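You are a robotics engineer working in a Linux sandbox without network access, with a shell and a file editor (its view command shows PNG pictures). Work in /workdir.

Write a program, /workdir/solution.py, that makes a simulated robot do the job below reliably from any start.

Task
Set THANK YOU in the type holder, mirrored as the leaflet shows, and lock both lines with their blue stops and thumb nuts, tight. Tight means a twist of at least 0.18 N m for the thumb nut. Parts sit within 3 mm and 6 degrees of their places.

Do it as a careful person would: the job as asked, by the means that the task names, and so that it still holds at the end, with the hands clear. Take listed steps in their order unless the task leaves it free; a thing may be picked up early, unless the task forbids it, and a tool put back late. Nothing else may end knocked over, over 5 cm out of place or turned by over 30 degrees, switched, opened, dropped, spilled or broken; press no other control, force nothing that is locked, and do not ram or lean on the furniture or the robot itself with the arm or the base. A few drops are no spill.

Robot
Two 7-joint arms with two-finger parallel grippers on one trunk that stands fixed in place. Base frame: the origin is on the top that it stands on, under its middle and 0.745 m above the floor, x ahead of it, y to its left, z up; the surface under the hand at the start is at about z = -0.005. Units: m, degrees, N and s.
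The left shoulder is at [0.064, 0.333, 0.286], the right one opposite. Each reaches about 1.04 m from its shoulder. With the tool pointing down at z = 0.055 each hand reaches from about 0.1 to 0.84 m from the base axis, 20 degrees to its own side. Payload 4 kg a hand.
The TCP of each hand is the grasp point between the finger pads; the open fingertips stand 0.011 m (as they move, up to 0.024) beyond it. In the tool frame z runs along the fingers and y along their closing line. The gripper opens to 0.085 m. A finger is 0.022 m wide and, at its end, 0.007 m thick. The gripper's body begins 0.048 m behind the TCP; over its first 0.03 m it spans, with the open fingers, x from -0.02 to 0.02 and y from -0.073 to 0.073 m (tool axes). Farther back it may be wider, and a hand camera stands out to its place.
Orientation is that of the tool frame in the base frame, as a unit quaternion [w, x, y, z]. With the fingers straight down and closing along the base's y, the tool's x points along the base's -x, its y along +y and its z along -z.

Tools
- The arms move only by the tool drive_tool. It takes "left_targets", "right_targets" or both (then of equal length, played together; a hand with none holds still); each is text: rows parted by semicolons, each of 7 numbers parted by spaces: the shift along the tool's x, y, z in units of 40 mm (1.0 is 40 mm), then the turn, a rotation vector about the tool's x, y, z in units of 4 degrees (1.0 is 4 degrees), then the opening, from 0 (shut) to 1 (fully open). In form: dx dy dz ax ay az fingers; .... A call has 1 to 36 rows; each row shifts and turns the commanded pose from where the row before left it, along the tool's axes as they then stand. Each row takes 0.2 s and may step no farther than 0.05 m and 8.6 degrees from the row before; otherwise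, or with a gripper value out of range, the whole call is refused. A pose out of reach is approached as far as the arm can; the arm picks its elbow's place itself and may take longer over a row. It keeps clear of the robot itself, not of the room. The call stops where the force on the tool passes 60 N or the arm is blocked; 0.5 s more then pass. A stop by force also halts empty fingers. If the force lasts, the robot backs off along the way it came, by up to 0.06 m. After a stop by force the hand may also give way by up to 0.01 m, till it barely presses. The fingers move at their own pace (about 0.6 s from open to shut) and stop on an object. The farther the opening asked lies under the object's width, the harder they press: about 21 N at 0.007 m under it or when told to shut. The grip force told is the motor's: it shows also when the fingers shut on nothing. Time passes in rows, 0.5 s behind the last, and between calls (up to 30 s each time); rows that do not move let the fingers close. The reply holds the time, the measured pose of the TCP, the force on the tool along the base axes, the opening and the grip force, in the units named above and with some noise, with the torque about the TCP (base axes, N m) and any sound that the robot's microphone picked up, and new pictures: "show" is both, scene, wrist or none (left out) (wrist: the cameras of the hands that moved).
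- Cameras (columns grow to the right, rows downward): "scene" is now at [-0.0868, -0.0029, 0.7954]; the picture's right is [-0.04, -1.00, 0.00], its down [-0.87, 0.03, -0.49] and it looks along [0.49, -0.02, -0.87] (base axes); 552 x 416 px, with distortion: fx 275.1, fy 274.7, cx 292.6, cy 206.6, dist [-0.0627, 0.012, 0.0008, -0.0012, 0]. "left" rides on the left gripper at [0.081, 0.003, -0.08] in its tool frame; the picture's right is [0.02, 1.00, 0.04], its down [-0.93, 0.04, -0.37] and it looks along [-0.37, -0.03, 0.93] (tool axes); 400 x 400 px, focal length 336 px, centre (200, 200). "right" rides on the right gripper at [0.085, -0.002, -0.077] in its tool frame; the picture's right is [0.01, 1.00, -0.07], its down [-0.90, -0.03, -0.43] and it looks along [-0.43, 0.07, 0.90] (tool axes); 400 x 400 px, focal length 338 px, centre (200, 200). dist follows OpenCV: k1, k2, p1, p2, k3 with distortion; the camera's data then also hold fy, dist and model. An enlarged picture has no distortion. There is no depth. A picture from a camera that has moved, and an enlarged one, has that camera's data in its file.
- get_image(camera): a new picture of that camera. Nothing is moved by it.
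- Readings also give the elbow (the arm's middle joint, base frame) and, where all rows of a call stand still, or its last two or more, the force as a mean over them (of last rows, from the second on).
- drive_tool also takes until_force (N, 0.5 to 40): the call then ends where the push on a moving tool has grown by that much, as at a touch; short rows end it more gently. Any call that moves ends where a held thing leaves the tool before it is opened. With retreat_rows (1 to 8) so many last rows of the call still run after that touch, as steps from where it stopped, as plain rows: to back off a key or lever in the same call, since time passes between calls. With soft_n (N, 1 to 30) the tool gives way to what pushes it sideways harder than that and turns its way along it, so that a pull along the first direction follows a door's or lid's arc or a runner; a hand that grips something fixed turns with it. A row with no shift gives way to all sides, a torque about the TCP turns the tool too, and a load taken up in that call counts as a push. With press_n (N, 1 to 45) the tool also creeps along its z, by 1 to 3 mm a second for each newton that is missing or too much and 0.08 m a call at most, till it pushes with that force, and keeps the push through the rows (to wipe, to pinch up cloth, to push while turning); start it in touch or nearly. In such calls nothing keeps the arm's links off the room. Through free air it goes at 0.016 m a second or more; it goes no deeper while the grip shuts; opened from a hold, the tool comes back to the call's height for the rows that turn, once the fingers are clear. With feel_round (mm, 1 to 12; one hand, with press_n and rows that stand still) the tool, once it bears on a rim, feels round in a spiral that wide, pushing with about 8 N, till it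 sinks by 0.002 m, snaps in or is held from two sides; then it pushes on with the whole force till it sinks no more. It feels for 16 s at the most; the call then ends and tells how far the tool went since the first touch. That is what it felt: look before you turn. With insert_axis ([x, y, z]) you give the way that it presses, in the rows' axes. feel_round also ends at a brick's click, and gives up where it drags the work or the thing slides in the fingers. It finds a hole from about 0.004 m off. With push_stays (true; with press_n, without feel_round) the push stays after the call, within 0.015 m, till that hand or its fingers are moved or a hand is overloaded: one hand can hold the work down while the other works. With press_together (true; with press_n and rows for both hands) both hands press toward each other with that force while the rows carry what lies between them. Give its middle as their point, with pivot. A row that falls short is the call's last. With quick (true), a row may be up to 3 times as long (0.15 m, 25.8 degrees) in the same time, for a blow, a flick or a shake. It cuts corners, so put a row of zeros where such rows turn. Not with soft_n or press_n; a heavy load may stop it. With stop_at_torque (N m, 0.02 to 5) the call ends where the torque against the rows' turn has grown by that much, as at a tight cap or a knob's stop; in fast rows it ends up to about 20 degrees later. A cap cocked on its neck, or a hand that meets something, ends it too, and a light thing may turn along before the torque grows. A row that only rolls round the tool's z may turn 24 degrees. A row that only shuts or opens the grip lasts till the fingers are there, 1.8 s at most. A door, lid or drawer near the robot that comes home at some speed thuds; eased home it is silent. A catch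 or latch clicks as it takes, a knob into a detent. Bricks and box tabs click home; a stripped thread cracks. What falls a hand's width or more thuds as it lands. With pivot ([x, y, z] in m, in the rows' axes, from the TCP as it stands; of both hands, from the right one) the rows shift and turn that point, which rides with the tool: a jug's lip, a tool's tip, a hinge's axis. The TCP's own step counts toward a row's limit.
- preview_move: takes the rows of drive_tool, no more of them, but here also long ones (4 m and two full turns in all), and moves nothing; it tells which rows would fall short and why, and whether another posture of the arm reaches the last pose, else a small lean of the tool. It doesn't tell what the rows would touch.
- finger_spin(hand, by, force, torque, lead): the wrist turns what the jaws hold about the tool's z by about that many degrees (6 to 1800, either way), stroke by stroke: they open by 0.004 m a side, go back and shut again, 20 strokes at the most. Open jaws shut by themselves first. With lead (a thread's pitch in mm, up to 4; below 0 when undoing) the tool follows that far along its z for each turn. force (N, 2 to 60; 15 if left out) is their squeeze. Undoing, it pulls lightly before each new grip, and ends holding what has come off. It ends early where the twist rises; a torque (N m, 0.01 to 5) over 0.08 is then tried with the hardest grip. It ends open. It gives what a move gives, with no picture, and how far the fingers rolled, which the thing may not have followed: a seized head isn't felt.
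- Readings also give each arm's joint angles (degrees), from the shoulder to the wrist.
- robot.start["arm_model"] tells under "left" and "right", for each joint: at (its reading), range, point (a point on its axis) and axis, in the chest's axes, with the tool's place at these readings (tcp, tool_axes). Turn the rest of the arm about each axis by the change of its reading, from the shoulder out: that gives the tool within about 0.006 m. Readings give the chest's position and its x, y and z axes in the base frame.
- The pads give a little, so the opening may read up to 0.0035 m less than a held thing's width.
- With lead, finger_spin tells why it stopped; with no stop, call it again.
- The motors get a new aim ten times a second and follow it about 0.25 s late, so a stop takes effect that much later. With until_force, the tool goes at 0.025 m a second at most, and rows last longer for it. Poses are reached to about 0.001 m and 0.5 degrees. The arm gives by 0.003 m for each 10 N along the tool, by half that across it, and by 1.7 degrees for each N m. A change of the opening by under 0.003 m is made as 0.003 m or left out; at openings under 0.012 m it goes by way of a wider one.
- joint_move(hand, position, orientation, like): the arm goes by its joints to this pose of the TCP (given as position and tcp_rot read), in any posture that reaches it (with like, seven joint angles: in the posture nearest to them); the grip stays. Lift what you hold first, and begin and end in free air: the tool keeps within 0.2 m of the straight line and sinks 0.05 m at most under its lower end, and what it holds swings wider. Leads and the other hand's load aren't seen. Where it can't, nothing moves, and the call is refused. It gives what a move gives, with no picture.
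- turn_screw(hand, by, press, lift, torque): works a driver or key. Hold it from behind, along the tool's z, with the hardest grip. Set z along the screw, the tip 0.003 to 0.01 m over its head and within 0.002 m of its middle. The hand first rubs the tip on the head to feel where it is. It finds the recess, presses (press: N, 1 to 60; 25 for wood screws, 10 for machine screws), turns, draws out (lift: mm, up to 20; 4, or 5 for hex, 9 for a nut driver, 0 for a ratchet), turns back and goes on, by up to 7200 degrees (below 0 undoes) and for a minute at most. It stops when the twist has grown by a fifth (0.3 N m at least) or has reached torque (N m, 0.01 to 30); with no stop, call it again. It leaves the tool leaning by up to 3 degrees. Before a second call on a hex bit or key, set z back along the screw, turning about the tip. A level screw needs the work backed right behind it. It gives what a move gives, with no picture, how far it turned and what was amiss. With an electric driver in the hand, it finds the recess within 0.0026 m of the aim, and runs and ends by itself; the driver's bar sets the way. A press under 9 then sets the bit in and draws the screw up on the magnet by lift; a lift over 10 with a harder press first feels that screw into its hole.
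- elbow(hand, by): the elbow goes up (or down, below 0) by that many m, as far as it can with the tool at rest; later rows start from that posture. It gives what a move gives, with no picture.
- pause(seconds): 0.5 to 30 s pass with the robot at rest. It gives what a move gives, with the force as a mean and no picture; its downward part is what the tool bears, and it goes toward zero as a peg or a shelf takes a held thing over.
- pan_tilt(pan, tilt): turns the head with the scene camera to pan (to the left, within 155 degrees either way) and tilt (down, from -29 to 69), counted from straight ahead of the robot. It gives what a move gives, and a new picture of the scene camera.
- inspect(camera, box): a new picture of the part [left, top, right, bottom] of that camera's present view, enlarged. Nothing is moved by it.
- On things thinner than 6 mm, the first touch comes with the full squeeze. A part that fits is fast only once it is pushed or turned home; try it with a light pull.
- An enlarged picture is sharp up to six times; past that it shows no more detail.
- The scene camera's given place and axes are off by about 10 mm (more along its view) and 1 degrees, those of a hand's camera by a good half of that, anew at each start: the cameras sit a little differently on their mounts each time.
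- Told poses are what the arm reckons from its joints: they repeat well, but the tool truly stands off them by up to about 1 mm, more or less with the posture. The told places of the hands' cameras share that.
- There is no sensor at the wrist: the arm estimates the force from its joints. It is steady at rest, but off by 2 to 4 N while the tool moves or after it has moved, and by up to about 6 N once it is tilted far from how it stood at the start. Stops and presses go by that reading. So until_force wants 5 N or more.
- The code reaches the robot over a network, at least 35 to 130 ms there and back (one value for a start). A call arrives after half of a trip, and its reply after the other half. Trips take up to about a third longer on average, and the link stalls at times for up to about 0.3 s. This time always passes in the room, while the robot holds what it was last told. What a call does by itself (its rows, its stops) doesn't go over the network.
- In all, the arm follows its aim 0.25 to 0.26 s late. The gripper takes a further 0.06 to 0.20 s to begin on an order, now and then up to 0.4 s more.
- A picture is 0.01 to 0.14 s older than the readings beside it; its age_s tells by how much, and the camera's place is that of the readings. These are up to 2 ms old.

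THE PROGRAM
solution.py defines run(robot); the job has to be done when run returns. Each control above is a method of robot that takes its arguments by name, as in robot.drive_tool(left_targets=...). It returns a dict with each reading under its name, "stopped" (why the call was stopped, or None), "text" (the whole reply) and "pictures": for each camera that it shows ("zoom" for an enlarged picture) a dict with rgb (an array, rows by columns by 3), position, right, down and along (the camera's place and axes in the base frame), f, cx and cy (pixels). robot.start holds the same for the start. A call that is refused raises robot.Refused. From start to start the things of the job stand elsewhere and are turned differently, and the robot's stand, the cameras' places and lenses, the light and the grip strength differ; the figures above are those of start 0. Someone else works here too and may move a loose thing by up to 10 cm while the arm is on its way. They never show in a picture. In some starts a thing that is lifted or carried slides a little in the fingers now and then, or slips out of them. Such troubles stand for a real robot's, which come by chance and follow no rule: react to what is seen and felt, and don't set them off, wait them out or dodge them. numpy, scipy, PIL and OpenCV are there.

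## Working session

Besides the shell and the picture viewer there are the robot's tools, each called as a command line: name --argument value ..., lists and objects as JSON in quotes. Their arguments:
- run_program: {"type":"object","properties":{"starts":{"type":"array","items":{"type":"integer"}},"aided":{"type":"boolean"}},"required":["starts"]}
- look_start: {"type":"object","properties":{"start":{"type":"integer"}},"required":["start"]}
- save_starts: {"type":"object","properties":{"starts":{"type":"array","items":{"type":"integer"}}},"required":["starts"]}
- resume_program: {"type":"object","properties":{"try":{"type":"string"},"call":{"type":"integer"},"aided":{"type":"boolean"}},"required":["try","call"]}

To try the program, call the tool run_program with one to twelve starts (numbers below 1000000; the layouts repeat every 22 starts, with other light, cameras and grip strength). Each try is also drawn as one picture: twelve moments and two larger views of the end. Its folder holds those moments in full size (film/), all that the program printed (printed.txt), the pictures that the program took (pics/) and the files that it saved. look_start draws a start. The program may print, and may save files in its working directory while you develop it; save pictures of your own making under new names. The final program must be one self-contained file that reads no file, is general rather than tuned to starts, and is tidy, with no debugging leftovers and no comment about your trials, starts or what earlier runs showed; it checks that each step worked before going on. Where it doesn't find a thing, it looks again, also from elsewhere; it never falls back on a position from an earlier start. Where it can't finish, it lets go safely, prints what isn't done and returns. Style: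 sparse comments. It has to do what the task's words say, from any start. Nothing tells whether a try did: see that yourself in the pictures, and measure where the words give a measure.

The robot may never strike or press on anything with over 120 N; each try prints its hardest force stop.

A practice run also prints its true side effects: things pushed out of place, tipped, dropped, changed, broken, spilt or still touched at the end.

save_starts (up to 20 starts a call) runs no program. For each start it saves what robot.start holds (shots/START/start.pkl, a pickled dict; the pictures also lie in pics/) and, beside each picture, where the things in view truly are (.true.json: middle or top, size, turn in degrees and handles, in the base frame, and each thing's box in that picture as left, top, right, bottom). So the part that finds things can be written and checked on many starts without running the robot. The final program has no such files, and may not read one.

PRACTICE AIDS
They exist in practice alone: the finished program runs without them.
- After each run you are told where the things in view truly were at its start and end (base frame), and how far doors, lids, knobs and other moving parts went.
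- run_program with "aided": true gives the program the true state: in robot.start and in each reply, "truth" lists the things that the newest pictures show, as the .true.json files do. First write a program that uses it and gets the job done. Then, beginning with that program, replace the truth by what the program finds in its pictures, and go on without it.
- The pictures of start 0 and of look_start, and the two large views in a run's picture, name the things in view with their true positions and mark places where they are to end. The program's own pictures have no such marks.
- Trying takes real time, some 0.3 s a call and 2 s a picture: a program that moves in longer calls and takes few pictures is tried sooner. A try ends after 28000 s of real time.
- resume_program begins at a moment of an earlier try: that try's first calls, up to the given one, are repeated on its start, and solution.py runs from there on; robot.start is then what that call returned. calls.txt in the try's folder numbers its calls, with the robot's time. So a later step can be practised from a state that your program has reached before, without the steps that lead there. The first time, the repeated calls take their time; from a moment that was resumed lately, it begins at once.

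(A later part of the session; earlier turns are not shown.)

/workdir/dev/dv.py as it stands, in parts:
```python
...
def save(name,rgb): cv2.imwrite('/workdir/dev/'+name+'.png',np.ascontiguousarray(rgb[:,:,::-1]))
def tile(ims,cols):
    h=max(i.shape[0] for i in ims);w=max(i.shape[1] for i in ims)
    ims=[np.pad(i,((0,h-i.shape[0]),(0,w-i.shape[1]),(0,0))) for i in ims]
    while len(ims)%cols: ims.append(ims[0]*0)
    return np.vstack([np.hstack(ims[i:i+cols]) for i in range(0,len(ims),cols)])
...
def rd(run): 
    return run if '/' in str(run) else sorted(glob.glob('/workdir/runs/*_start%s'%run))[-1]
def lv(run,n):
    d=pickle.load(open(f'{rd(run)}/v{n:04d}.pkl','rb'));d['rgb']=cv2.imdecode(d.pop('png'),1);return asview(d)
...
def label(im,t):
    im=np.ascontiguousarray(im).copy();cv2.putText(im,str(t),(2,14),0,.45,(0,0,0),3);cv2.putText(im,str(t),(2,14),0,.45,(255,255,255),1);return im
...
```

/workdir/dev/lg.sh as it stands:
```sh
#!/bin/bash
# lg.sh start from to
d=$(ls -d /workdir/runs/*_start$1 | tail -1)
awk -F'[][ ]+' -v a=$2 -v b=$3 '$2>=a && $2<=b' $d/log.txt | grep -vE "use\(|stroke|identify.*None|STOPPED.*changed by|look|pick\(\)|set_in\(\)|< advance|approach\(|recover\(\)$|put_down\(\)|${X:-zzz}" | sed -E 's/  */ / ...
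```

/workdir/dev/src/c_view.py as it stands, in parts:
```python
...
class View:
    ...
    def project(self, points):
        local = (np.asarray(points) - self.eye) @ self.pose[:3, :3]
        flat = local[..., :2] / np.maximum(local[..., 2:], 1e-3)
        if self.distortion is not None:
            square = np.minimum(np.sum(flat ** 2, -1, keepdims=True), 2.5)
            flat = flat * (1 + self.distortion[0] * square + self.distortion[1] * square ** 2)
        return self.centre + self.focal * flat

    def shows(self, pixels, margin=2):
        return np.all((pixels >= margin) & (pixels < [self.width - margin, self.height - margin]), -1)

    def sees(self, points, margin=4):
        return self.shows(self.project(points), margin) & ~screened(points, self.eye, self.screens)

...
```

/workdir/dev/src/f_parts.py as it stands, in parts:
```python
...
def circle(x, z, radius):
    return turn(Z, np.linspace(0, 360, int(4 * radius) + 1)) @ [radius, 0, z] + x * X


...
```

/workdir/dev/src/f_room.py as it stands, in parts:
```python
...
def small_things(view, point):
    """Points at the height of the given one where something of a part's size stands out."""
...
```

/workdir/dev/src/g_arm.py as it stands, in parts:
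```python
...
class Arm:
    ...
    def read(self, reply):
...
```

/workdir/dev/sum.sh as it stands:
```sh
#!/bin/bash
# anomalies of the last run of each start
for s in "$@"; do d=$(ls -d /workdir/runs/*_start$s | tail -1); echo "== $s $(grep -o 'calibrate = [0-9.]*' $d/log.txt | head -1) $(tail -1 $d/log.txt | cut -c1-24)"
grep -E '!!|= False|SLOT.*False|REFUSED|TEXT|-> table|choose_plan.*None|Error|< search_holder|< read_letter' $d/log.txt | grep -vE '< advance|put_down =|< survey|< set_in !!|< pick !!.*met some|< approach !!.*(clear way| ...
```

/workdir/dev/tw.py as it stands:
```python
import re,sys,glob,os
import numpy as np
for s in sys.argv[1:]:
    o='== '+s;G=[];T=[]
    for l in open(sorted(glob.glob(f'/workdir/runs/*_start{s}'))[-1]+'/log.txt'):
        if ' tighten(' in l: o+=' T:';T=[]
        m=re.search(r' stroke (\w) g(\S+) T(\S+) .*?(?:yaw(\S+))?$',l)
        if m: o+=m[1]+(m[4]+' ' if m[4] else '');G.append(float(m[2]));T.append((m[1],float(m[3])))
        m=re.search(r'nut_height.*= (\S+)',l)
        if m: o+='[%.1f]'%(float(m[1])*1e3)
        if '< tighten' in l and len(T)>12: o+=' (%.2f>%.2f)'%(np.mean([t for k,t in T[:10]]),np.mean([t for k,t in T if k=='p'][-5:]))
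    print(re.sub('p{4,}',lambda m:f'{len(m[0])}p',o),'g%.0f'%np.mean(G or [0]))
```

run_program --starts '[1,2,4,5,7,9,11,15,16,18,19,20]'

```text
start 1: the program ran to its end; ended at 1453 s after 794 calls; force stops 0; side effects: none; picture: runs/026_start1/film.png
truly, at the start (base frame, m): letter h type middle [0.524, -0.72, 0.005], turned -179.0 degrees; letter a type middle [0.342, -0.686, 0.014], turned -130.0 degrees; letter n type middle [0.377, -0.644, 0.014], turned 49.0 degrees; letter k type middle [0.252, -0.594, 0.014], turned 113.0 degrees; letter y type middle [0.366, -0.491, 0.005], turned 7.0 degrees; letter o type middle [0.39, -0.399, 0.005], turned 110.0 degrees; letter u type middle [0.441, -0.527, 0.005], turned 17.0 degrees; short spacing block middle [0.119, -0.196, 0.003], turned -101.0 degrees; end stop middle [0.331, -0.276, 0.003], turned 73.0 degrees; thumb nut middle [0.232, -0.249, 0.0], turned 47.0 degrees; leaflet middle [0.395, -0.14, 0.126], turned -49.0 degrees; type board middle [0.306, -0.639, -0.001], turned -18.0 degrees
truly, at the end (base frame, m): letter t type middle [0.321, -0.421, 0.017], turned -48.0 degrees; letter h type middle [0.311, -0.409, 0.017], turned 132.0 degrees; letter a type middle [0.3, -0.397, 0.017], turned -48.0 degrees; letter n type middle [0.288, -0.385, 0.017], turned 132.0 degrees; letter k type middle [0.278, -0.373, 0.017], turned -47.0 degrees; letter y type middle [0.276, -0.439, 0.017], turned -48.0 degrees; letter o type middle [0.265, -0.426, 0.017], turned 132.0 degrees; letter u type middle [0.254, -0.414, 0.017], turned -48.0 degrees; end stop middle [0.233, -0.391, 0.015], turned -48.0 degrees; long spacing block middle [0.29, -0.454, 0.015], turned 132.0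 degrees; end stop middle [0.257, -0.35, 0.015], turned -48.0 degrees; thumb nut middle [0.226, -0.383, 0.019], turned 44.0 degrees; thumb nut middle [0.25, -0.342, 0.019], turned 0.0 degrees; leaflet middle [0.395, -0.14, 0.126], turned -49.0 degrees
THANK YOU is set and both lines are locked.

start 2: the program ran to its end; ended at 1873 s after 902 calls; force stops 0; side effects: none; picture: runs/026_start2/film.png
truly, at the start (base frame, m): letter t type middle [0.478, -0.625, 0.012], turned -6.0 degrees; letter h type middle [0.44, -0.433, 0.001], turned 158.0 degrees; letter a type middle [0.233, -0.521, 0.004], turned 144.0 degrees; letter n type middle [0.529, -0.434, 0.004], turned -30.0 degrees; letter k type middle [0.331, -0.477, 0.004], turned 170.0 degrees; letter y type middle [0.572, -0.415, 0.004], turned 47.0 degrees; letter o type middle [0.452, -0.356, 0.004], turned -142.0 degrees; letter u type middle [0.559, -0.702, 0.004], turned -109.0 degrees; short spacing block middle [0.348, -0.267, 0.002], turned 26.0 degrees; end stop middle [0.254, -0.42, 0.002], turned -159.0 degrees; long spacing block middle [0.469, -0.304, 0.002], turned 43.0 degrees; end stop middle [0.01, -0.162, 0.002], turned 171.0 degrees; thumb nut middle [0.281, -0.228, -0.001], turned 77.0 degrees; type board middle [0.496, -0.575, -0.003], turned -52.0 degrees; leaflet middle [0.563, -0.188, 0.123], turned -48.0 degrees
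truly, at the end (base frame, m): letter t type middle [0.399, -0.382, 0.016], turned -44.0 degrees; letter h type middle [0.388, -0.37, 0.016], turned 136.0 degrees; letter a type middle [0.375, -0.358, 0.016], turned -44.0 degrees; letter n type middle [0.362, -0.345, 0.016], turned -44.0 degrees; letter k type middle [0.35, -0.334, 0.016], turned -44.0 degrees; letter y type middle [0.352, -0.404, 0.016], turned -44.0 degrees; letter o type middle [0.339, -0.391, 0.016], turned 136.0 degrees; letter u type middle [0.327, -0.379, 0.016], turned -45.0 degrees; short spacing block middle [0.408, -0.39, 0.014], turned -44.0 degrees; end stop middle [0.325, -0.31, 0.014], turned -44.0 degrees; long spacing block middle [0.368, -0.42, 0.014], turned -44.0 degrees; end stop middle [0.302, -0.355, 0.014], turned -44.0 degrees; thumb nut middle [0.295, -0.348, 0.019], turned -81.0 degrees; thumb nut middle [0.318, -0.302, 0.019], turned 39.0 degrees; leaflet middle [0.563, -0.188, 0.123], turned -48.0 degrees
THANK YOU is set and both lines are locked.

start 4: the program ran to its end; ended at 1340 s after 672 calls; force stops 0; side effects: none; picture: runs/026_start4/film.png
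truly, at the start (base frame, m): letter t type middle [0.625, -0.579, 0.005], turned 163.0 degrees; letter h type middle [0.378, -0.541, 0.002], turned -143.0 degrees; letter a type middle [0.33, -0.597, 0.005], turned -107.0 degrees; letter n type middle [0.373, -0.272, 0.005], turned -96.0 degrees; letter k type middle [0.401, -0.666, 0.005], turned -177.0 degrees; letter y type middle [0.551, -0.464, 0.005], turned -46.0 degrees; letter o type middle [0.584, -0.662, 0.005], turned -176.0 degrees; letter u type middle [0.441, -0.447, 0.014], turned 14.0 degrees; short spacing block middle [0.203, -0.41, 0.003], turned 174.0 degrees; end stop middle [0.279, -0.531, 0.003], turned 180.0 degrees; long spacing block middle [0.251, -0.43, 0.003], turned -94.0 degrees; end stop middle [0.179, -0.148, 0.003], turned 102.0 degrees; thumb nut middle [0.168, -0.358, 0.0], turned 124.0 degrees; thumb nut middle [0.219, -0.241, 0.0], turned 64.0 degrees; type board middle [0.461, -0.512, -0.002], turned -46.0 degrees; leaflet middle [0.507, -0.165, 0.135], turned -37.0 degrees
truly, at the end (base frame, m): letter t type middle [0.381, -0.375, 0.017], turned -43.0 degrees; letter h type middle [0.369, -0.364, 0.017], turned 137.0 degrees; letter a type middle [0.356, -0.352, 0.017], turned -43.0 degrees; letter n type middle [0.343, -0.339, 0.017], turned -43.0 degrees; letter k type middle [0.33, -0.328, 0.017], turned -43.0 degrees; letter y type middle [0.335, -0.398, 0.017], turned -43.0 degrees; letter o type middle [0.321, -0.386, 0.017], turned 138.0 degrees; letter u type middle [0.308, -0.374, 0.017], turned -41.0 degrees; end stop middle [0.305, -0.305, 0.015], turned -42.0 degrees; long spacing block middle [0.351, -0.413, 0.015], turned -43.0 degrees; end stop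 middle [0.284, -0.351, 0.015], turned -43.0 degrees; thumb nut middle [0.298, -0.297, 0.02], turned 133.0 degrees; thumb nut middle [0.276, -0.344, 0.02], turned -58.0 degrees; leaflet middle [0.507, -0.165, 0.135], turned -37.0 degrees
THANK YOU is set and both lines are locked.

start 5: the program ran to its end; ended at 1626 s after 823 calls; force stops 0; side effects: none; picture: runs/026_start5/film.png
truly, at the start (base frame, m): letter t type middle [0.417, -0.579, 0.017], turned 148.0 degrees; letter n type middle [0.311, -0.213, 0.009], turned 158.0 degrees; letter y type middle [0.499, -0.469, 0.009], turned -73.0 degrees; letter o type middle [0.416, -0.307, 0.009], turned 150.0 degrees; short spacing block middle [0.243, -0.158, 0.007], turned -104.0 degrees; end stop middle [0.213, -0.415, 0.007], turned -176.0 degrees; long spacing block middle [0.172, -0.19, 0.007], turned 9.0 degrees; thumb nut middle [0.402, -0.353, 0.004], turned -98.0 degrees; thumb nut middle [0.083, -0.208, 0.004], turned 41.0 degrees; type board middle [0.395, -0.535, 0.002], turned -66.0 degrees; leaflet middle [0.479, -0.171, 0.133], turned -50.0 degrees
truly, at the end (base frame, m): letter h type middle [0.32, -0.324, 0.021], turned -48.0 degrees; letter a type middle [0.309, -0.311, 0.021], turned -48.0 degrees; letter n type middle [0.297, -0.298, 0.021], turned 132.0 degrees; letter k type middle [0.286, -0.286, 0.021], turned -47.0 degrees; letter y type middle [0.284, -0.354, 0.021], turned -48.0 degrees; letter o type middle [0.272, -0.341, 0.021], turned 132.0 degrees; letter u type middle [0.261, -0.328, 0.021], turned -47.0 degrees; end stop middle [0.265, -0.262, 0.019], turned -47.0 degrees; long spacing block middle [0.299, -0.37, 0.019], turned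 -48.0 degrees; end stop middle [0.24, -0.304, 0.019], turned -48.0 degrees; thumb nut middle [0.257, -0.253, 0.023], turned -95.0 degrees; thumb nut middle [0.232, -0.296, 0.023], turned -123.0 degrees; leaflet middle [0.479, -0.171, 0.133], turned -50.0 degrees
THANK YOU is set and both lines are locked.

start 7: the program ran to its end; ended at 1760 s after 807 calls; force stops 0; side effects: none; picture: runs/026_start7/film.png
truly, at the start (base frame, m): letter t type middle [0.422, -0.694, 0.003], turned -68.0 degrees; letter h type middle [0.552, -0.449, 0.003], turned -36.0 degrees; letter a type middle [0.457, -0.57, 0.011], turned 166.0 degrees; letter n type middle [0.558, -0.601, 0.011], turned 158.0 degrees; letter k type middle [0.64, -0.504, 0.003], turned 153.0 degrees; letter y type middle [0.514, -0.397, 0.003], turned 7.0 degrees; letter o type middle [0.205, -0.386, 0.003], turned 149.0 degrees; letter u type middle [0.301, -0.477, 0.003], turned 20.0 degrees; end stop middle [0.351, -0.257, 0.001], turned -40.0 degrees; long spacing block middle [0.208, -0.186, 0.001], turned -79.0 degrees; end stop middle [0.067, -0.191, 0.001], turned 160.0 degrees; thumb nut middle [0.15, -0.328, -0.002], turned -164.0 degrees; type board middle [0.487, -0.554, -0.004], turned -59.0 degrees; leaflet middle [0.555, -0.186, 0.135], turned -53.0 degrees
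truly, at the end (base frame, m): letter t type middle [0.389, -0.367, 0.015], turned -39.0 degrees; letter h type middle [0.377, -0.358, 0.015], turned -39.0 degrees; letter a type middle [0.363, -0.347, 0.015], turned -39.0 degrees; letter n type middle [0.349, -0.335, 0.015], turned 141.0 degrees; letter k type middle [0.336, -0.325, 0.015], turned -39.0 degrees; letter y type middle [0.346, -0.394, 0.015], turned -39.0 degrees; letter o type middle [0.331, -0.383, 0.015], turned -39.0 degrees; letter u type middle [0.318, -0.372, 0.015], turned -39.0 degrees; short spacing block middle [0.398, -0.375, 0.013], turned -39.0 degrees; end stop middle [0.311, -0.304, 0.013], turned -39.0 degrees; long spacing block middle [0.362, -0.407, 0.013], turned 141.0 degrees; end stop middle [0.292, -0.351, 0.013], turned -39.0 degrees; thumb nut middle [0.302, -0.297, 0.017], turned -36.0 degrees; thumb nut middle [0.284, -0.344, 0.017], turned 55.0 degrees
THANK YOU is set and both lines are locked.

start 9: the program ran to its end; ended at 1487 s after 722 calls; force stops 0; side effects: none; picture: runs/026_start9/film.png
truly, at the start (base frame, m): letter t type middle [0.454, -0.627, 0.01], turned 3.0 degrees; letter h type middle [0.518, -0.52, 0.018], turned -106.0 degrees; letter a type middle [0.382, -0.599, 0.01], turned 85.0 degrees; letter n type middle [0.706, -0.384, 0.01], turned 37.0 degrees; letter k type middle [0.606, -0.41, 0.01], turned -156.0 degrees; letter y type middle [0.437, -0.311, 0.01], turned -75.0 degrees; letter o type middle [0.623, -0.726, 0.01], turned -75.0 degrees; letter u type middle [0.561, -0.328, 0.01], turned 99.0 degrees; end stop middle [0.207, -0.358, 0.008], turned 33.0 degrees; long spacing block middle [0.269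, -0.305, 0.008], turned 6.0 degrees; end stop middle [0.358, -0.491, 0.008], turned -127.0 degrees; thumb nut middle [0.256, -0.379, 0.005], turned -41.0 degrees; thumb nut middle [0.207, -0.282, 0.005], turned -22.0 degrees; leaflet middle [0.537, -0.14, 0.121], turned -37.0 degrees; type board middle [0.567, -0.539, 0.002], turned -29.0 degrees
truly, at the end (base frame, m): letter t type middle [0.468, -0.406, 0.023], turned -40.0 degrees; letter h type middle [0.456, -0.395, 0.023], turned 141.0 degrees; letter a type middle [0.442, -0.384, 0.023], turned -39.0 degrees; letter n type middle [0.428, -0.373, 0.023], turned -39.0 degrees; letter k type middle [0.415, -0.362, 0.023], turned -39.0 degrees; letter y type middle [0.424, -0.432, 0.023], turned -40.0 degrees; letter o type middle [0.41, -0.42, 0.023], turned -39.0 degrees; letter u type middle [0.396, -0.409, 0.023], turned -39.0 degrees; short spacing block middle [0.478, -0.414, 0.02], turned 140.0 degrees; end stop middle [0.371, -0.388, 0.02], turned -39.0 degrees; long spacing block middle [0.441, -0.446, 0.02], turned -40.0 degrees; end stop middle [0.39, -0.341, 0.02], turned -40.0 degrees; thumb nut middle [0.381, -0.334, 0.025], turned -56.0 degrees; thumb nut middle [0.362, -0.381, 0.025], turned -83.0 degrees; leaflet middle [0.537, -0.14, 0.121], turned -37.0 degrees
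THANK YOU is set and both lines are locked.

start 11: the program ran to its end; ended at 2435 s after 980 calls; force stops 0; side effects: none; picture: runs/026_start11/film.png
truly, at the start (base frame, m): letter t type middle [0.422, -0.593, 0.012], turned 81.0 degrees; letter h type middle [0.5, -0.541, 0.004], turned 106.0 degrees; letter a type middle [0.386, -0.79, 0.004], turned -1.0 degrees; letter n type middle [0.318, -0.304, 0.004], turned -174.0 degrees; letter k type middle [0.274, -0.706, 0.004], turned 75.0 degrees; letter y type middle [0.218, -0.542, 0.004], turned 5.0 degrees; letter o type middle [0.318, -0.36, 0.004], turned 73.0 degrees; letter u type middle [0.189, -0.611, 0.004], turned 49.0 degrees; short spacing block middle [0.026, -0.264, 0.002], turned 59.0 degrees; end stop middle [0.132, -0.278, 0.002], turned -125.0 degrees; long spacing block middle [0.146, -0.46, 0.002], turned 98.0 degrees; end stop middle [0.052, -0.423, 0.002], turned 165.0 degrees; thumb nut middle [0.27, -0.242, -0.001], turned 82.0 degrees; thumb nut middle [0.127, -0.537, -0.001], turned 53.0 degrees; leaflet middle [0.487, -0.284, 0.134], turned -56.0 degrees
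truly, at the end (base frame, m): letter t type middle [0.422, -0.593, 0.012], turned 81.0 degrees; letter h type middle [0.5, -0.541, 0.004], turned 106.0 degrees; letter a type middle [0.386, -0.79, 0.004], turned -1.0 degrees; letter n type middle [0.318, -0.304, 0.004], turned -174.0 degrees; letter k type middle [0.274, -0.706, 0.004], turned 75.0 degrees; letter y type middle [0.218, -0.542, 0.004], turned 5.0 degrees; letter o type middle [0.318, -0.36, 0.004], turned 73.0 degrees; letter u type middle [0.189, -0.611, 0.004], turned 49.0 degrees; short spacing block middle [0.026, -0.264, 0.002], turned 59.0 degrees; end stop middle [0.132, -0.278, 0.002], turned -125.0 degrees; long spacing block middle [0.146, -0.46, 0.002], turned 98.0 degrees; end stop middle [0.052, -0.423, 0.002], turned 165.0 degrees; thumb nut middle [0.27, -0.242, -0.001], turned 82.0 degrees; thumb nut middle [0.127, -0.537, -0.001], turned 53.0 degrees
Stopped because the short spacing block of line 1 could not be set. Not done: the short spacing block of line 1 is not set; the long spacing block of line 2 is not set; the T of line 1 is not set; the H of line 1 is not set; the A of line 1 is not set; the N of line 1 is not set; the K of line 1 is not set; the Y of line 2 is not set; the O of line 2 is not set; the U of line 2 is not set; the stop of line 1 is not set; the stop of line 2 is not set; the nut of line 1 is not set; the nut of line 2 is not set; the nut of line 1 is not tight; the nut of line 2 is not tight.

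start 15: the program ran to its end; ended at 3791 s after 2189 calls; force stops 0; side effects: none; picture: runs/026_start15/film.png
truly, at the start (base frame, m): letter t type middle [0.657, -0.637, 0.008], turned 42.0 degrees; letter h type middle [0.349, -0.727, 0.008], turned -52.0 degrees; letter a type middle [0.618, -0.614, 0.008], turned 97.0 degrees; letter n type middle [0.266, -0.28, 0.008], turned -28.0 degrees; letter y type middle [0.545, -0.595, 0.008], turned -159.0 degrees; letter o type middle [0.397, -0.62, 0.016], turned -141.0 degrees; letter u type middle [0.333, -0.61, 0.008], turned -160.0 degrees; short spacing block middle [0.238, -0.632, 0.006], turned 10.0 degrees; end stop middle [0.175, -0.553, 0.006], turned -133.0 degrees; long spacing block middle [0.34, -0.53, 0.006], turned 20.0 degrees; end stop middle [0.053, -0.167, 0.006], turned 138.0 degrees; thumb nut middle [0.221, -0.352, 0.003], turned -13.0 degrees; leaflet middle [0.537, -0.301, 0.122], turned -42.0 degrees; type board middle [0.472, -0.646, 0.001], turned -51.0 degrees
truly, at the end (base frame, m): letter t type middle [0.398, -0.467, 0.019], turned -45.0 degrees; letter h type middle [0.388, -0.456, 0.019], turned -45.0 degrees; letter a type middle [0.377, -0.445, 0.019], turned -45.0 degrees; letter n type middle [0.365, -0.433, 0.019], turned -45.0 degrees; letter k type middle [0.354, -0.422, 0.019], turned -45.0 degrees; letter y type middle [0.356, -0.487, 0.019], turned -45.0 degrees; letter o type middle [0.344, -0.475, 0.019], turned 135.0 degrees; letter u type middle [0.332, -0.463, 0.019], turned -46.0 degrees; short spacing block middle [0.406, -0.475, 0.017], turned -45.0 degrees; end stop middle [0.333, -0.401, 0.017], turned -46.0 degrees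; long spacing block middle [0.37, -0.501, 0.017], turned -45.0 degrees; end stop middle [0.311, -0.442, 0.017], turned -45.0 degrees; thumb nut middle [0.304, -0.435, 0.021], turned 46.0 degrees; thumb nut middle [0.326, -0.393, 0.021], turned -31.0 degrees
THANK YOU is set and both lines are locked.

start 16: the program ran to its end; ended at 1955 s after 994 calls; force stops 0; side effects: none; picture: runs/026_start16/film.png
truly, at the start (base frame, m): letter t type middle [0.327, -0.504, 0.007], turned -140.0 degrees; letter h type middle [0.58, -0.624, 0.007], turned -28.0 degrees; letter a type middle [0.253, -0.462, 0.007], turned -118.0 degrees; letter n type middle [0.325, -0.451, 0.007], turned -68.0 degrees; letter k type middle [0.399, -0.612, 0.007], turned 172.0 degrees; letter y type middle [0.122, -0.233, 0.007], turned -28.0 degrees; letter o type middle [0.54, -0.445, 0.014], turned -93.0 degrees; letter u type middle [0.399, -0.667, 0.007], turned 148.0 degrees; short spacing block middle [0.206, -0.329, 0.005], turned 33.0 degrees; end stop middle [0.024, -0.246, 0.005], turned -121.0 degrees; long spacing block middle [0.355, -0.237, 0.005], turned -71.0 degrees; end stop middle [0.17, -0.372, 0.005], turned 156.0 degrees; thumb nut middle [0.205, -0.146, 0.001], turned 47.0 degrees; leaflet middle [0.519, -0.123, 0.12], turned -37.0 degrees; type board middle [0.492, -0.487, 0.0], turned -38.0 degrees
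truly, at the end (base frame, m): letter t type middle [0.362, -0.333, 0.018], turned -42.0 degrees; letter h type middle [0.351, -0.323, 0.018], turned -42.0 degrees; letter a type middle [0.339, -0.312, 0.018], turned -42.0 degrees; letter n type middle [0.327, -0.301, 0.018], turned -42.0 degrees; letter k type middle [0.315, -0.291, 0.018], turned -42.0 degrees; letter y type middle [0.32, -0.355, 0.018], turned -42.0 degrees; letter o type middle [0.308, -0.344, 0.018], turned -42.0 degrees; letter u type middle [0.296, -0.333, 0.018], turned -42.0 degrees; end stop middle [0.273, -0.313, 0.016], turned -42.0 degrees; long spacing block middle [0.335, -0.368, 0.016], turned -42.0 degrees; end stop middle [0.293, -0.27, 0.016], turned -42.0 degrees; thumb nut middle [0.266, -0.306, 0.02], turned -38.0 degrees; thumb nut middle [0.285, -0.263, 0.02], turned 103.0 degrees; leaflet middle [0.519, -0.123, 0.12], turned -37.0 degrees
THANK YOU is set and both lines are locked.

start 18: the program ran to its end; ended at 1536 s after 770 calls; force stops 0; side effects: none; picture: runs/026_start18/film.png
truly, at the start (base frame, m): letter t type middle [0.214, -0.415, 0.002], turned 104.0 degrees; letter h type middle [0.428, -0.69, 0.002], turned 13.0 degrees; letter a type middle [0.602, -0.611, 0.002], turned -35.0 degrees; letter n type middle [0.22, -0.349, 0.002], turned -154.0 degrees; letter k type middle [0.283, -0.488, 0.002], turned -145.0 degrees; letter y type middle [0.501, -0.372, 0.002], turned 139.0 degrees; letter o type middle [0.33, -0.649, 0.002], turned -19.0 degrees; letter u type middle [0.446, -0.492, 0.01], turned -79.0 degrees; short spacing block middle [0.309, -0.537, 0.0], turned -177.0 degrees; end stop middle [0.232, -0.492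, 0.0], turned 45.0 degrees; long spacing block middle [0.221, -0.183, 0.0], turned -10.0 degrees; end stop middle [0.312, -0.429, 0.0], turned 8.0 degrees; thumb nut middle [0.447, -0.311, -0.003], turned -25.0 degrees; thumb nut middle [0.366, -0.234, -0.003], turned -4.0 degrees; leaflet middle [0.524, -0.132, 0.13], turned -38.0 degrees; type board middle [0.51, -0.52, -0.005], turned -38.0 degrees
truly, at the end (base frame, m): letter h type middle [0.392, -0.366, 0.013], turned -46.0 degrees; letter a type middle [0.381, -0.354, 0.013], turned -47.0 degrees; letter n type middle [0.369, -0.342, 0.013], turned 133.0 degrees; letter k type middle [0.358, -0.331, 0.013], turned -47.0 degrees; letter y type middle [0.359, -0.395, 0.013], turned -46.0 degrees; letter o type middle [0.347, -0.383, 0.013], turned -46.0 degrees; letter u type middle [0.336, -0.372, 0.013], turned -45.0 degrees; end stop middle [0.314, -0.349, 0.011], turned -46.0 degrees; long spacing block middle [0.373, -0.41, 0.011], turned -46.0 degrees; end stop middle [0.338, -0.308, 0.011], turned -46.0 degrees; thumb nut middle [0.33, -0.301, 0.016], turned 63.0 degrees; thumb nut middle [0.308, -0.342, 0.016], turned 32.0 degrees; leaflet middle [0.524, -0.132, 0.13], turned -38.0 degrees
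THANK YOU is set and both lines are locked.

start 19: the program ran to its end; ended at 1682 s after 856 calls; force stops 0; side effects: none; picture: runs/026_start19/film.png
truly, at the start (base frame, m): letter h type middle [0.298, -0.484, 0.005], turned 36.0 degrees; letter a type middle [0.283, -0.435, 0.005], turned -29.0 degrees; letter n type middle [0.464, -0.522, 0.012], turned -133.0 degrees; letter k type middle [0.531, -0.443, 0.005], turned 134.0 degrees; letter o type middle [0.459, -0.41, 0.005], turned -146.0 degrees; letter u type middle [0.573, -0.626, 0.005], turned -16.0 degrees; short spacing block middle [0.221, -0.224, 0.003], turned -21.0 degrees; end stop middle [0.227, -0.45, 0.003], turned -156.0 degrees; long spacing block middle [0.272, -0.189, 0.003], turned -138.0 degrees; end stop middle [0.337, -0.205, 0.003], turned 44.0 degrees; thumb nut middle [0.459, -0.346, -0.001], turned -123.0 degrees; thumb nut middle [0.205, -0.284, -0.001], turned 178.0 degrees; leaflet middle [0.517, -0.154, 0.13], turned -43.0 degrees; type board middle [0.471, -0.561, -0.002], turned -45.0 degrees
truly, at the end (base frame, m): letter a type middle [0.362, -0.364, 0.016], turned -50.0 degrees; letter n type middle [0.351, -0.352, 0.016], turned 130.0 degrees; letter k type middle [0.341, -0.339, 0.016], turned -50.0 degrees; letter o type middle [0.327, -0.391, 0.016], turned 130.0 degrees; letter u type middle [0.316, -0.379, 0.016], turned -50.0 degrees; end stop middle [0.322, -0.316, 0.014], turned -50.0 degrees; long spacing block middle [0.35, -0.42, 0.014], turned 130.0 degrees; end stop middle [0.297, -0.356, 0.014], turned -50.0 degrees; thumb nut middle [0.315, -0.309, 0.018], turned 64.0 degrees; thumb nut middle [0.29, -0.348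, 0.018], turned 10.0 degrees; leaflet middle [0.517, -0.154, 0.13], turned -43.0 degrees; leaflet middle [-0.128, 0.577, 0.13], turned -50.0 degrees
THANK YOU is set and both lines are locked.

start 20: the program ran to its end; ended at 1269 s after 609 calls; force stops 0; side effects: none; picture: runs/026_start20/film.png
truly, at the start (base frame, m): letter t type middle [0.543, 0.28, 0.009], turned -142.0 degrees; letter h type middle [0.474, 0.577, 0.009], turned 45.0 degrees; letter a type middle [0.68, 0.323, 0.009], turned 90.0 degrees; letter n type middle [0.722, 0.442, 0.009], turned 33.0 degrees; letter k type middle [0.693, 0.6, 0.009], turned -18.0 degrees; letter y type middle [0.421, 0.211, 0.009], turned 120.0 degrees; letter o type middle [0.708, 0.64, 0.009], turned 168.0 degrees; letter u type middle [0.811, 0.48, 0.009], turned -22.0 degrees; short spacing block middle [0.384, 0.433, 0.007], turned -122.0 degrees; end stop middle [0.466, 0.162, 0.007], turned 10.0 degrees; long spacing block middle [0.599, 0.26, 0.007], turned -137.0 degrees; end stop middle [0.436, 0.085, 0.007], turned -70.0 degrees; thumb nut middle [0.225, 0.259, 0.004], turned 14.0 degrees; thumb nut middle [0.394, 0.177, 0.004], turned -169.0 degrees; leaflet middle [0.241, 0.566, 0.14], turned 43.0 degrees; type board middle [0.611, 0.489, 0.002], turned 47.0 degrees
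truly, at the end (base frame, m): letter t type middle [0.438, 0.395, 0.02], turned 47.0 degrees; letter h type middle [0.428, 0.384, 0.02], turned 47.0 degrees; letter a type middle [0.417, 0.372, 0.02], turned 47.0 degrees; letter n type middle [0.406, 0.36, 0.02], turned 47.0 degrees; letter k type middle [0.395, 0.349, 0.02], turned 47.0 degrees; letter y type middle [0.46, 0.352, 0.02], turned 47.0 degrees; letter o type middle [0.449, 0.34, 0.02], turned -133.0 degrees; letter u type middle [0.437, 0.328, 0.02], turned 47.0 degrees; short spacing block middle [0.446, 0.403, 0.018], turned -133.0 degrees; end stop middle [0.374, 0.326, 0.018], turned 46.0 degrees; long spacing block middle [0.474, 0.367, 0.018], turned -133.0 degrees; end stop middle [0.417, 0.306, 0.018], turned 47.0 degrees; thumb nut middle [0.41, 0.298, 0.022], turned 123.0 degrees; thumb nut middle [0.367, 0.318, 0.022], turned 4.0 degrees
THANK YOU is set and both lines are locked.
```

```bash
cd /workdir; python3 dev/tw.py 1 2 4 5 7 9 15 16 18 19 20; N=9 dev/sum.sh 1 2 4 5 7 9 16 18 19 20
```

```text
== 1 T:29p[1.3]8p[0.5]5p[0.4]SSppp (-0.03>0.45) T:29p[1.1]7p[0.3]5p[0.3]SSppp (0.00>0.38) g44
== 2 T:22p[2.6]12p[0.3]4p[0.4]SSppp (-0.01>0.21) T:24p[2.4]11p[0.3]4p[0.3]SSppp (0.03>0.28) g31
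== 4 T:23p[0.3]4p[0.3]SSppp (-0.02>0.20) T:29p[0.3]5p[0.3]SSppp (0.01>0.52) g42
== 5 T:32p[2.2]14p[0.3]5p[0.2]SSppp (-0.01>0.40) T:29p[2.2]13p[0.1]5p[0.3]SSppp (0.05>0.19) g37
== 7 T:22p[1.0]5p[0.4]4p[0.3]SSppp (0.04>0.45) T:22p[0.6]4p[0.2]4p[0.1]SSppp (0.01>0.03) g45
== 9 T:22p[1.6]7p[0.7]4p[0.7]SSppp (0.02>0.06) T:22p[1.4]6p[0.7]4p[0.9]SSppp (0.01>0.08) g38
== 15 T:38p[0.2]6p[2.7]21p[2.1]17p[1.4]4p (0.01>0.12) T:11p[0.3]6p[-0.1]6p[-0.5]6p[1.5]11p[2.5]6p (0.12>0.19) T:19p[2.1]10p (0.26>0.28) T:16p[2.4]10p (0.25>0.23) T:18p[2.9]22p[2.7] (0.19>0.31) T:21p[1.3]10p[2.4]19p[2.3] (0.19>0.28) T:17p[0.1]6p[1.9]15p[2.0]SSppp (0.18>0.28) T:67p[1.7]24p[1.8]SSppp (0.01>0.23) g29
== 16 T:29p[1.2]8p[0.5]5p[0.5]SsSppp (-0.00>0.01) T:28p[0.9]5p[0.1]5p[0.1]SSppp (0.01>0.20) g25
== 18 T:28p[1.8]10p[0.4]5p[0.5]SSppp (0.02>0.05) T:24p[1.6]8p[0.2]4p[0.2]SSppp (-0.02>0.18) g27
== 19 T:28p[1.4]8p[0.4]5p[0.3]SSppp (0.02>0.24) T:25p[1.3]7p[0.1]4p[0.2]SSppp (0.00>0.04) g23
== 20 T:20p[1.3]6p[0.6]ppp[0.5]SSppp (-0.01>-0.00) T:20p[0.9]4p[0.3]ppp[0.3]SSppp (-0.03>0.00) g37
== 1 calibrate = 0.9255 [ 794   1453s] cpu 161.6
[ 102] choose_plan(the long 2) = <plan right c37 lean30 -> table [ 0.562 -0.459 0.003]> 
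[ 139] < approach !! the T is not as it was
[ 143] choose_plan(the T 1) = <plan right c30 lean20 -> table [ 0.562 -0.459 0.005]> 
[ 330] choose_plan(the stop 2) = <plan right c19 lean0 -> table [ 0.532 -0.569 0.003]> 
== 2 calibrate = 1.002 [ 902   1873s] cpu 226.5
[ 127] < read_letter = <H [ 442.2 -432.8 1.4] yaw-21.8 tilt90 s0.85 m80> 
[ 127] choose_plan(the H 1) = <plan right c68 lean60 -> table [0.169 0.024 0.004]> 
[ 284] choose_plan(the stop 1) = <plan right c31 lean20 -> table [0.169 0.024 0.003]> 
[ 308] travel !! the held thing left the tool
[ 387] < recover = False 
[ 442] < recover = False 
[ 463] choose_plan(the nut 1) = <plan right c63 lean30 -> table [ 0.269 0.014 -0.001]> 
== 4 calibrate = 0.9911 [ 672   1340s] cpu 180.1
[ 128] < read_letter = <H [ 378.6 -540. 2.9] yaw-142.9 tilt90 s0.89 m84> 
[ 128] choose_plan(the H 1) = <plan right c80 lean50 -> table [ 0.519 -0.39 0.006]> 
[ 320] choose_plan(the nut 1) = <plan right c67 lean30 -> table [0.189 0.01 0.001]> 
== 5 calibrate = 0.9606 [ 823   1626s] cpu 153.1
[ 137] choose_plan(the A 1) = <plan right c42 lean30 -> table [ 0.392 -0.705 0.009]> 
[ 268] choose_plan(the stop 1) = <plan right c31 lean20 -> table [ 0.392 -0.705 0.008]> 
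[ 298] choose_plan(the stop 2) = <plan right c31 lean20 -> table [ 0.392 -0.705 0.008]> 
[ 596] SLOT the nut 2 view596 False [-2.96 -0.25] dz0.0 a0.1 s0.76
[ 600] SLOT the nut 2 view600 False [-3.62 -0.25] dz0.0 a0.1 s0.67
== 7 calibrate = 0.9751 [ 807   1760s] cpu 344.6
[ 240] < pick !! the held thing left the tool
[ 247] < read_letter = <O [ 185.7 -372.4 1.9] yaw150.6 tilt90 s0.90 m90> 
[ 247] choose_plan(the O 2) = <plan right c185 lean120 -> table [0.206 0.083 0.002]> 
[ 262] choose_plan(the O 2) = <plan right c169 lean90 -> table [ 0.326 -0.577 0.002]> 
[ 272] TEXT heard: thud
[ 272] travel !! the held thing left the tool
[ 272] < put_down !! the held thing left the tool
[ 277] choose_plan(the O 2) = <plan right c67 lean50 -> table [0.166 0.043 0.004]> 
[ 354] choose_plan(the stop 2) = <plan left c49 lean0 -> table [0.216 0.003 0.002]> 
== 9 calibrate = 0.9895 [ 722   1487s] cpu 247.6
[ 69] < approach !! the long is not as it was
[ 70] choose_plan(the short 1) = <plan right c195 lean100 -> table [ 0.226 -0.005 0.005]> 
[ 91] < search_holder = False 
[ 247] < approach !! the Y is not as it was
[ 347] < recover = False 
== 16 calibrate = 0.9069 [ 994   1954s] cpu 261.4
[ 60] choose_plan(the short 1) = <plan right c39 lean30 -> table [0.201 0.014 0.005]> 
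[ 84] travel !! the held thing left the tool
[ 90] choose_plan(the short 1) = <plan right c177 lean90 -> table [0.201 0.014 0. ]> 
[ 104] choose_plan(the short 1) = <plan right c180 lean90 -> table [ 0.461 -0.296 0. ]> 
[ 121] choose_plan(the short 1) = <plan right c168 lean30 -> table [0.131 0.094 0.005]> 
[ 279] choose_plan(the Y 2) = <plan right c37 lean30 -> table [0.201 0.014 0.006]> 
[ 340] travel !! the held thing left the tool
[ 348] < read_letter = <U [ 363.4 -554.4 3.7] yaw175.7 tilt90 s0.91 m93> 
[ 348] choose_plan(the U 2) = <plan right c166 lean90 -> table [0.201 0.014 0.004]> 
== 18 calibrate = 0.9114 [ 770   1536s] cpu 235.8
[ 82] choose_plan(the short 1) = <plan right c80 lean60 -> table [ 0.582 -0.406 0.001]> 
[ 103] choose_plan(the short 1) = <plan right c65 lean140 -> table [0.182 0.014 0.001]> 
[ 118] TEXT right hand out of reach, approached as far as the arm can: row 5 (row 5: joint 6 at its end (1 is 
[ 118] travel !! there is no clear way
[ 120] TEXT right hand out of reach, approached as far as the arm can: row 2 (row 2: joint 6 at its end (1 is 
[ 122] TEXT right hand out of reach, approached as far as the arm can: row 1 (row 1: joint 6 at its end (1 is 
[ 124] TEXT right hand out of reach, approached as far as the arm can: row 2 (row 2: joint 6 at its end (1 is 
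[ 125] TEXT right hand out of reach, approached as far as the arm can: row 2 (row 2: joint 6 at its end (1 is 
[ 126] TEXT right hand out of reach, approached as far as the arm can: row 2 (row 2: joint 6 at its end (1 is 
== 19 calibrate = 0.9076 [ 856   1682s] cpu 205.5
[ 126] travel !! the held thing left the tool
[ 209] SLOT the K 1 view209 False [-2.54 0.43] dz0.0 a1.5 s0.88
[ 211] SLOT the K 1 view211 False [-0.87 0.11] dz0.0 a1.8 s0.47
[ 213] SLOT the K 1 view213 False [-2.59 0.09] dz0.0 a0.4 s0.90
[ 215] SLOT the K 1 view215 False [-0.73 0.21] dz0.0 a1.5 s0.47
[ 217] SLOT the K 1 view217 False [-2.3 0.23] dz-0.0 a0.4 s0.92
[ 219] SLOT the K 1 view219 False [-2.62 0.1 ] dz0.0 a0.6 s0.93
[ 221] SLOT the K 1 view221 False [-2.44 0.11] dz0.0 a2.1 s0.87
[ 221] < set_in = False 
== 20 calibrate = 0.9194 [ 609   1269s] cpu 154.0
```

```bash
cd /workdir; N=22 dev/sum.sh 11 15
```

```text
== 11 calibrate = 0.9561 [ 980   2435s] cpu 1091.
[ 197] travel !! there is no clear way
[ 259] < search_holder = False 
[ 259] look([ 0.1304 -0.2788 0.003 ], [0.22, 0.28]) = False 
[ 273] look([0.0592 0.0009 0.003 ], [0.22, 0.28]) = False 
[ 336] travel !! there is no clear way
[ 336] travel !! there is no clear way
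[ 414] look([ 0.1304 -0.2788 0.003 ], [0.22, 0.28]) = False 
[ 414] look([0.0592 0.0009 0.003 ], [0.22, 0.28]) = False 
[ 417] look([ 0.0511 -0.4225 0.003 ], [0.22, 0.28]) = False 
[ 430] look([ 0.3842 -0.7899 0.0045], [0.22, 0.28]) = False 
[ 448] overlook([ 0.4199 -0.6741 0.006 ], 0.32, arr(2416, 3), arr(2416,)) = False 
[ 448] overlook([ 0.3799 -0.7141 0.006 ], 0.32, arr(2416, 3), arr(2416,)) = False 
[ 466] travel !! there is no clear way
[ 466] travel !! there is no clear way
[ 488] overlook([ 0.6799 -0.5741 0.006 ], 0.32, arr(1397, 3), arr(1397,)) = False 
[ 488] overlook([ 0.6399 -0.6141 0.006 ], 0.32, arr(1397, 3), arr(1397,)) = False 
[ 514] choose_plan(the short 1) = <plan left c111 lean120 -> table [ 0.26 -0.014 0.003]> 
[ 574] overlook([ 0.2999 -0.8341 0.006 ], 0.42, arr(1546, 3), arr(1546,)) = False 
[ 574] overlook([ 0.3599 -0.8341 0.006 ], 0.42, arr(1546, 3), arr(1546,)) = False 
[ 574] overlook([ 0.2399 -0.8341 0.006 ], 0.42, arr(1546, 3), arr(1546,)) = False 
[ 574] overlook([ 0.3199 -0.8941 0.006 ], 0.42, arr(1546, 3), arr(1546,)) = False 
[ 574] overlook([ 0.2999 -0.7741 0.006 ], 0.42, arr(1546, 3), arr(1546,)) = False 
== 15 calibrate = 0.9095 [2189   3791s] cpu 219.1
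[ 259] travel !! the held thing left the tool
[ 280] choose_plan(the stop 2) = <plan left c51 lean10 -> table [ 0.289 -0.048 0.005]> 
[ 310] choose_plan(the stop 2) = <plan left c47 lean0 -> table [0.329 0.082 0.005]> 
[ 332] < pick !! the held thing left the tool
[ 337] choose_plan(the stop 2) = <plan left c39 lean0 -> table [ 0.229 -0.008 0.005]> 
[ 377] < approach !! the nut is not as it was
[ 385] < approach !! the nut is not as it was
[ 394] < approach !! the nut is not as it was
[ 771] < tighten !! the held thing left the tool
[ 971] < tighten !! the held thing left the tool
[1098] < tighten !! the held thing left the tool
[1213] < tighten !! the held thing left the tool
[1383] < tighten = False 
[1592] < tighten = False 
```

```bash
cd /workdir; X="travel|overlook" N=22 W=130 dev/lg.sh 11 28 110; grep -E "<short" runs/026_start11/log.txt | sed -E 's/  */ /g; s/identify\([^=]*/id /; s/ spacing block//g' | cut -c1-130 | sed -n '1,14p'; grep -E "choose_plan\(the short" runs/024_start11/log.txt | cut -c1-170
```

```text
[ 33] < calibrate = 0.9561 fix[-2.4 3. -5.7] [ 0.11 0.33 -0.7 ] holder [ 289.9 -455.3 11.5]h-50.7l0.0 
[ 33] note_leaflet([view15, view17, view19], -0.006041, 0.003) = [[ 399.1 -343.9 -6. ]h-55.0l60.0, 0.446] 
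[ 33] survey(., 0.42)
[ 36] id = <stop [ 130.4 -278.8 3. ] yaw-124.9 tilt0 s0.95 m157> 
[ 37] id = <stop [ 51.5 -423.8 3. ] yaw165.6 tilt0 s0.95 m171> 
[ 38] id = <long [ 146.1 -460.3 3. ] yaw98.5 tilt0 s0.96 m87> 
[ 39] id = <T [ 420.8 -590.6 12.5] yaw81.6 tilt0 s0.97 m111> 
[ 40] id = <Y [ 217.8 -541.5 4.5] yaw4.9 tilt0 s1.00 m120> 
[ 42] id = <U [ 189.5 -610.3 4.5] yaw49.2 tilt0 s0.97 m116> 
[ 43] id = <N [ 316.4 -303.8 4.5] yaw6.2 tilt0 s0.96 m112> 
[ 46] id = <O [ 316.9 -359.7 4.5] yaw73.4 tilt0 s0.96 m107> 
[ 54] id = <long [59.2 0.9 3. ] yaw1.8 tilt0 s0.75 m35> 
[ 60] id = <A [ 385.1 -788.7 4.5] yaw-1.3 tilt0 s0.99 m127> 
[ 61] id = <K [ 273.7 -706.1 4.5] yaw75.1 tilt0 s0.99 m128> 
[ 62] id = <nut [ 125.5 -537.6 -0.3] yaw36.0 tilt0 s0.89 m80> 
[ 69] id = <H [ 499.5 -541.2 4.5] yaw106.1 tilt0 s0.94 m111> 
[ 76] id = <nut [ 269.4 -242. 1.2] yaw5.9 tilt8 s0.81 m58> 
[ 347 824s] id = <short [ 85.4 -864.4 3. ] yaw84.9 tilt0 s0.63 m25> (1.5s)
[ 363 850s] id = <short [695.5 -82.5 4.9] yaw40.8 tilt10 s0.68 m28> (1.3s)
[ 364 850s] id = <short [664.3 -45. 3.7] yaw39.5 tilt5 s0.74 m35> (1.4s)
[ 365 850s] id = <short [610. 21.6 4.7] yaw38.1 tilt9 s0.70 m29> (1.1s)
[ 366 850s] id = <short [641.9 -17.6 3.7] yaw39.1 tilt5 s0.71 m31> (1.1s)
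[ 368 850s] id = <short [568.1 72.7 5. ] yaw37.1 tilt11 s0.68 m33> (1.2s)
[ 388 928s] id = <short [520.4 77.4 3. ] yaw39.5 tilt0 s0.65 m33> 
[ 389 928s] id = <short [558.8 31.6 5.8] yaw41.1 tilt16 s0.68 m31> (1.1s)
[ 390 928s] id = <short [466.6 143. 3. ] yaw39.3 tilt0 s0.72 m31> 
[ 393 928s] id = <short [442.9 172.1 3. ] yaw39.4 tilt0 s0.68 m35> (1.1s)
[ 503 1192s] id = <short [527.6 33.8 3.9] yaw128.3 tilt7 s0.66 m32> 
[ 514 1206s] id = <short [401.7 129.4 5.3] yaw128.3 tilt84 s0.70 m28> (1.1s)
[ 514 1206s] < find = <short [401.7 129.4 5.3] yaw128.3 tilt84 s0.70 m28> (332.5s)
[ 523 1226s] id = <short [424.4 106. 4.4] yaw127.9 tilt7 s0.73 m37> (1.0s)
[  98    190s]   choose_plan(the short spacing block of line 1) = <plan right c70 grip[ 0.  15.4 23.2] lean40 -> table [0.19  0.006 0.003]>  (2.8s)
[ 116    245s]   choose_plan(the short spacing block of line 1) = <plan right c41 grip[ 0.   8.1 22.5] lean20 -> table [0.19  0.006 0.003]>  (3.3s)
[ 131    275s]   choose_plan(the short spacing block of line 1) = <plan right c19 grip[ 1.6  0.  25.8] lean0 -> the short spacing block of line 1>  (2.4s)
```

```bash
cd /workdir; cat > dev/seen.py <<'EOF'
exec(open('/workdir/dev/dv.py').read())
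run=sys.argv[1];P=np.array([float(a) for a in sys.argv[2:5]]);lim=int(sys.argv[5]) if len(sys.argv)>5 else 9999
ims=[];o=''
for f in sorted(glob.glob(rd(run)+'/v*.pkl')):
    n=int(f[-8:-4])
    if n>lim: break
    v=lv(run,n)
    if v.shows(v.project(P)) and (P-v.eye)@v.pose[:3,2]>0:
        full=v.focal[0]<400;s=v.sees(P)
        if s or not full: o+=f" {n}{'' if full else 'z'}{'' if s else 'x'}"
        if s and len(ims)<10:
            im=v.rgb.copy();cv2.circle(im,tuple(v.project(P).astype(int)),22,(255,0,0),1)
            if full:
                for q in small_things(v,P): cv2.circle(im,tuple(v.project(q).astype(int)),3,(0,255,0),-1)
            ims.append(label(cv2.resize(im,(260,260),interpolation=cv2.INTER_AREA),n))
print(o)
if ims: save('a',tile(ims,5))
EOF
python3 dev/seen.py 11 0.026 -0.264 0.004 600; python3 dev/seen.py runs/024_start11 0.026 -0.264 0.004 100 >/dev/null; cp dev/a.png dev/b.png;  python3 dev/seen.py 11 0.026 -0.264 0.004 600 >/dev/null; grep -E "identify.*\[ ?0.0[0-4][0-9]* +-0.2[4-8]" runs/026_start11/log.txt runs/024_start11/log.txt | cut -c1-200 | head -5
```

```text
 12 53 75 78 90 95 109 116 121 130 138 242 297 447 469 482 561 564
runs/026_start11/log.txt:[ 806   2047s]       identify([view806], [ 0.0283 -0.2584  0.006 ]) = <short spacing block [  24.5 -264.6    3. ] yaw58.7 tilt0 s0.98 m64>  
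runs/024_start11/log.txt:[  98    190s]   identify([view98], [ 0.0406 -0.2707  0.0056]) = <short spacing block [  26.2 -264.9    2.7] yaw59.2 tilt0 s0.98 m68>  
runs/024_start11/log.txt:[ 106    212s]     identify([view106, view104], [ 0.0262 -0.2649  0.0027]) = None  (4.2s)
```

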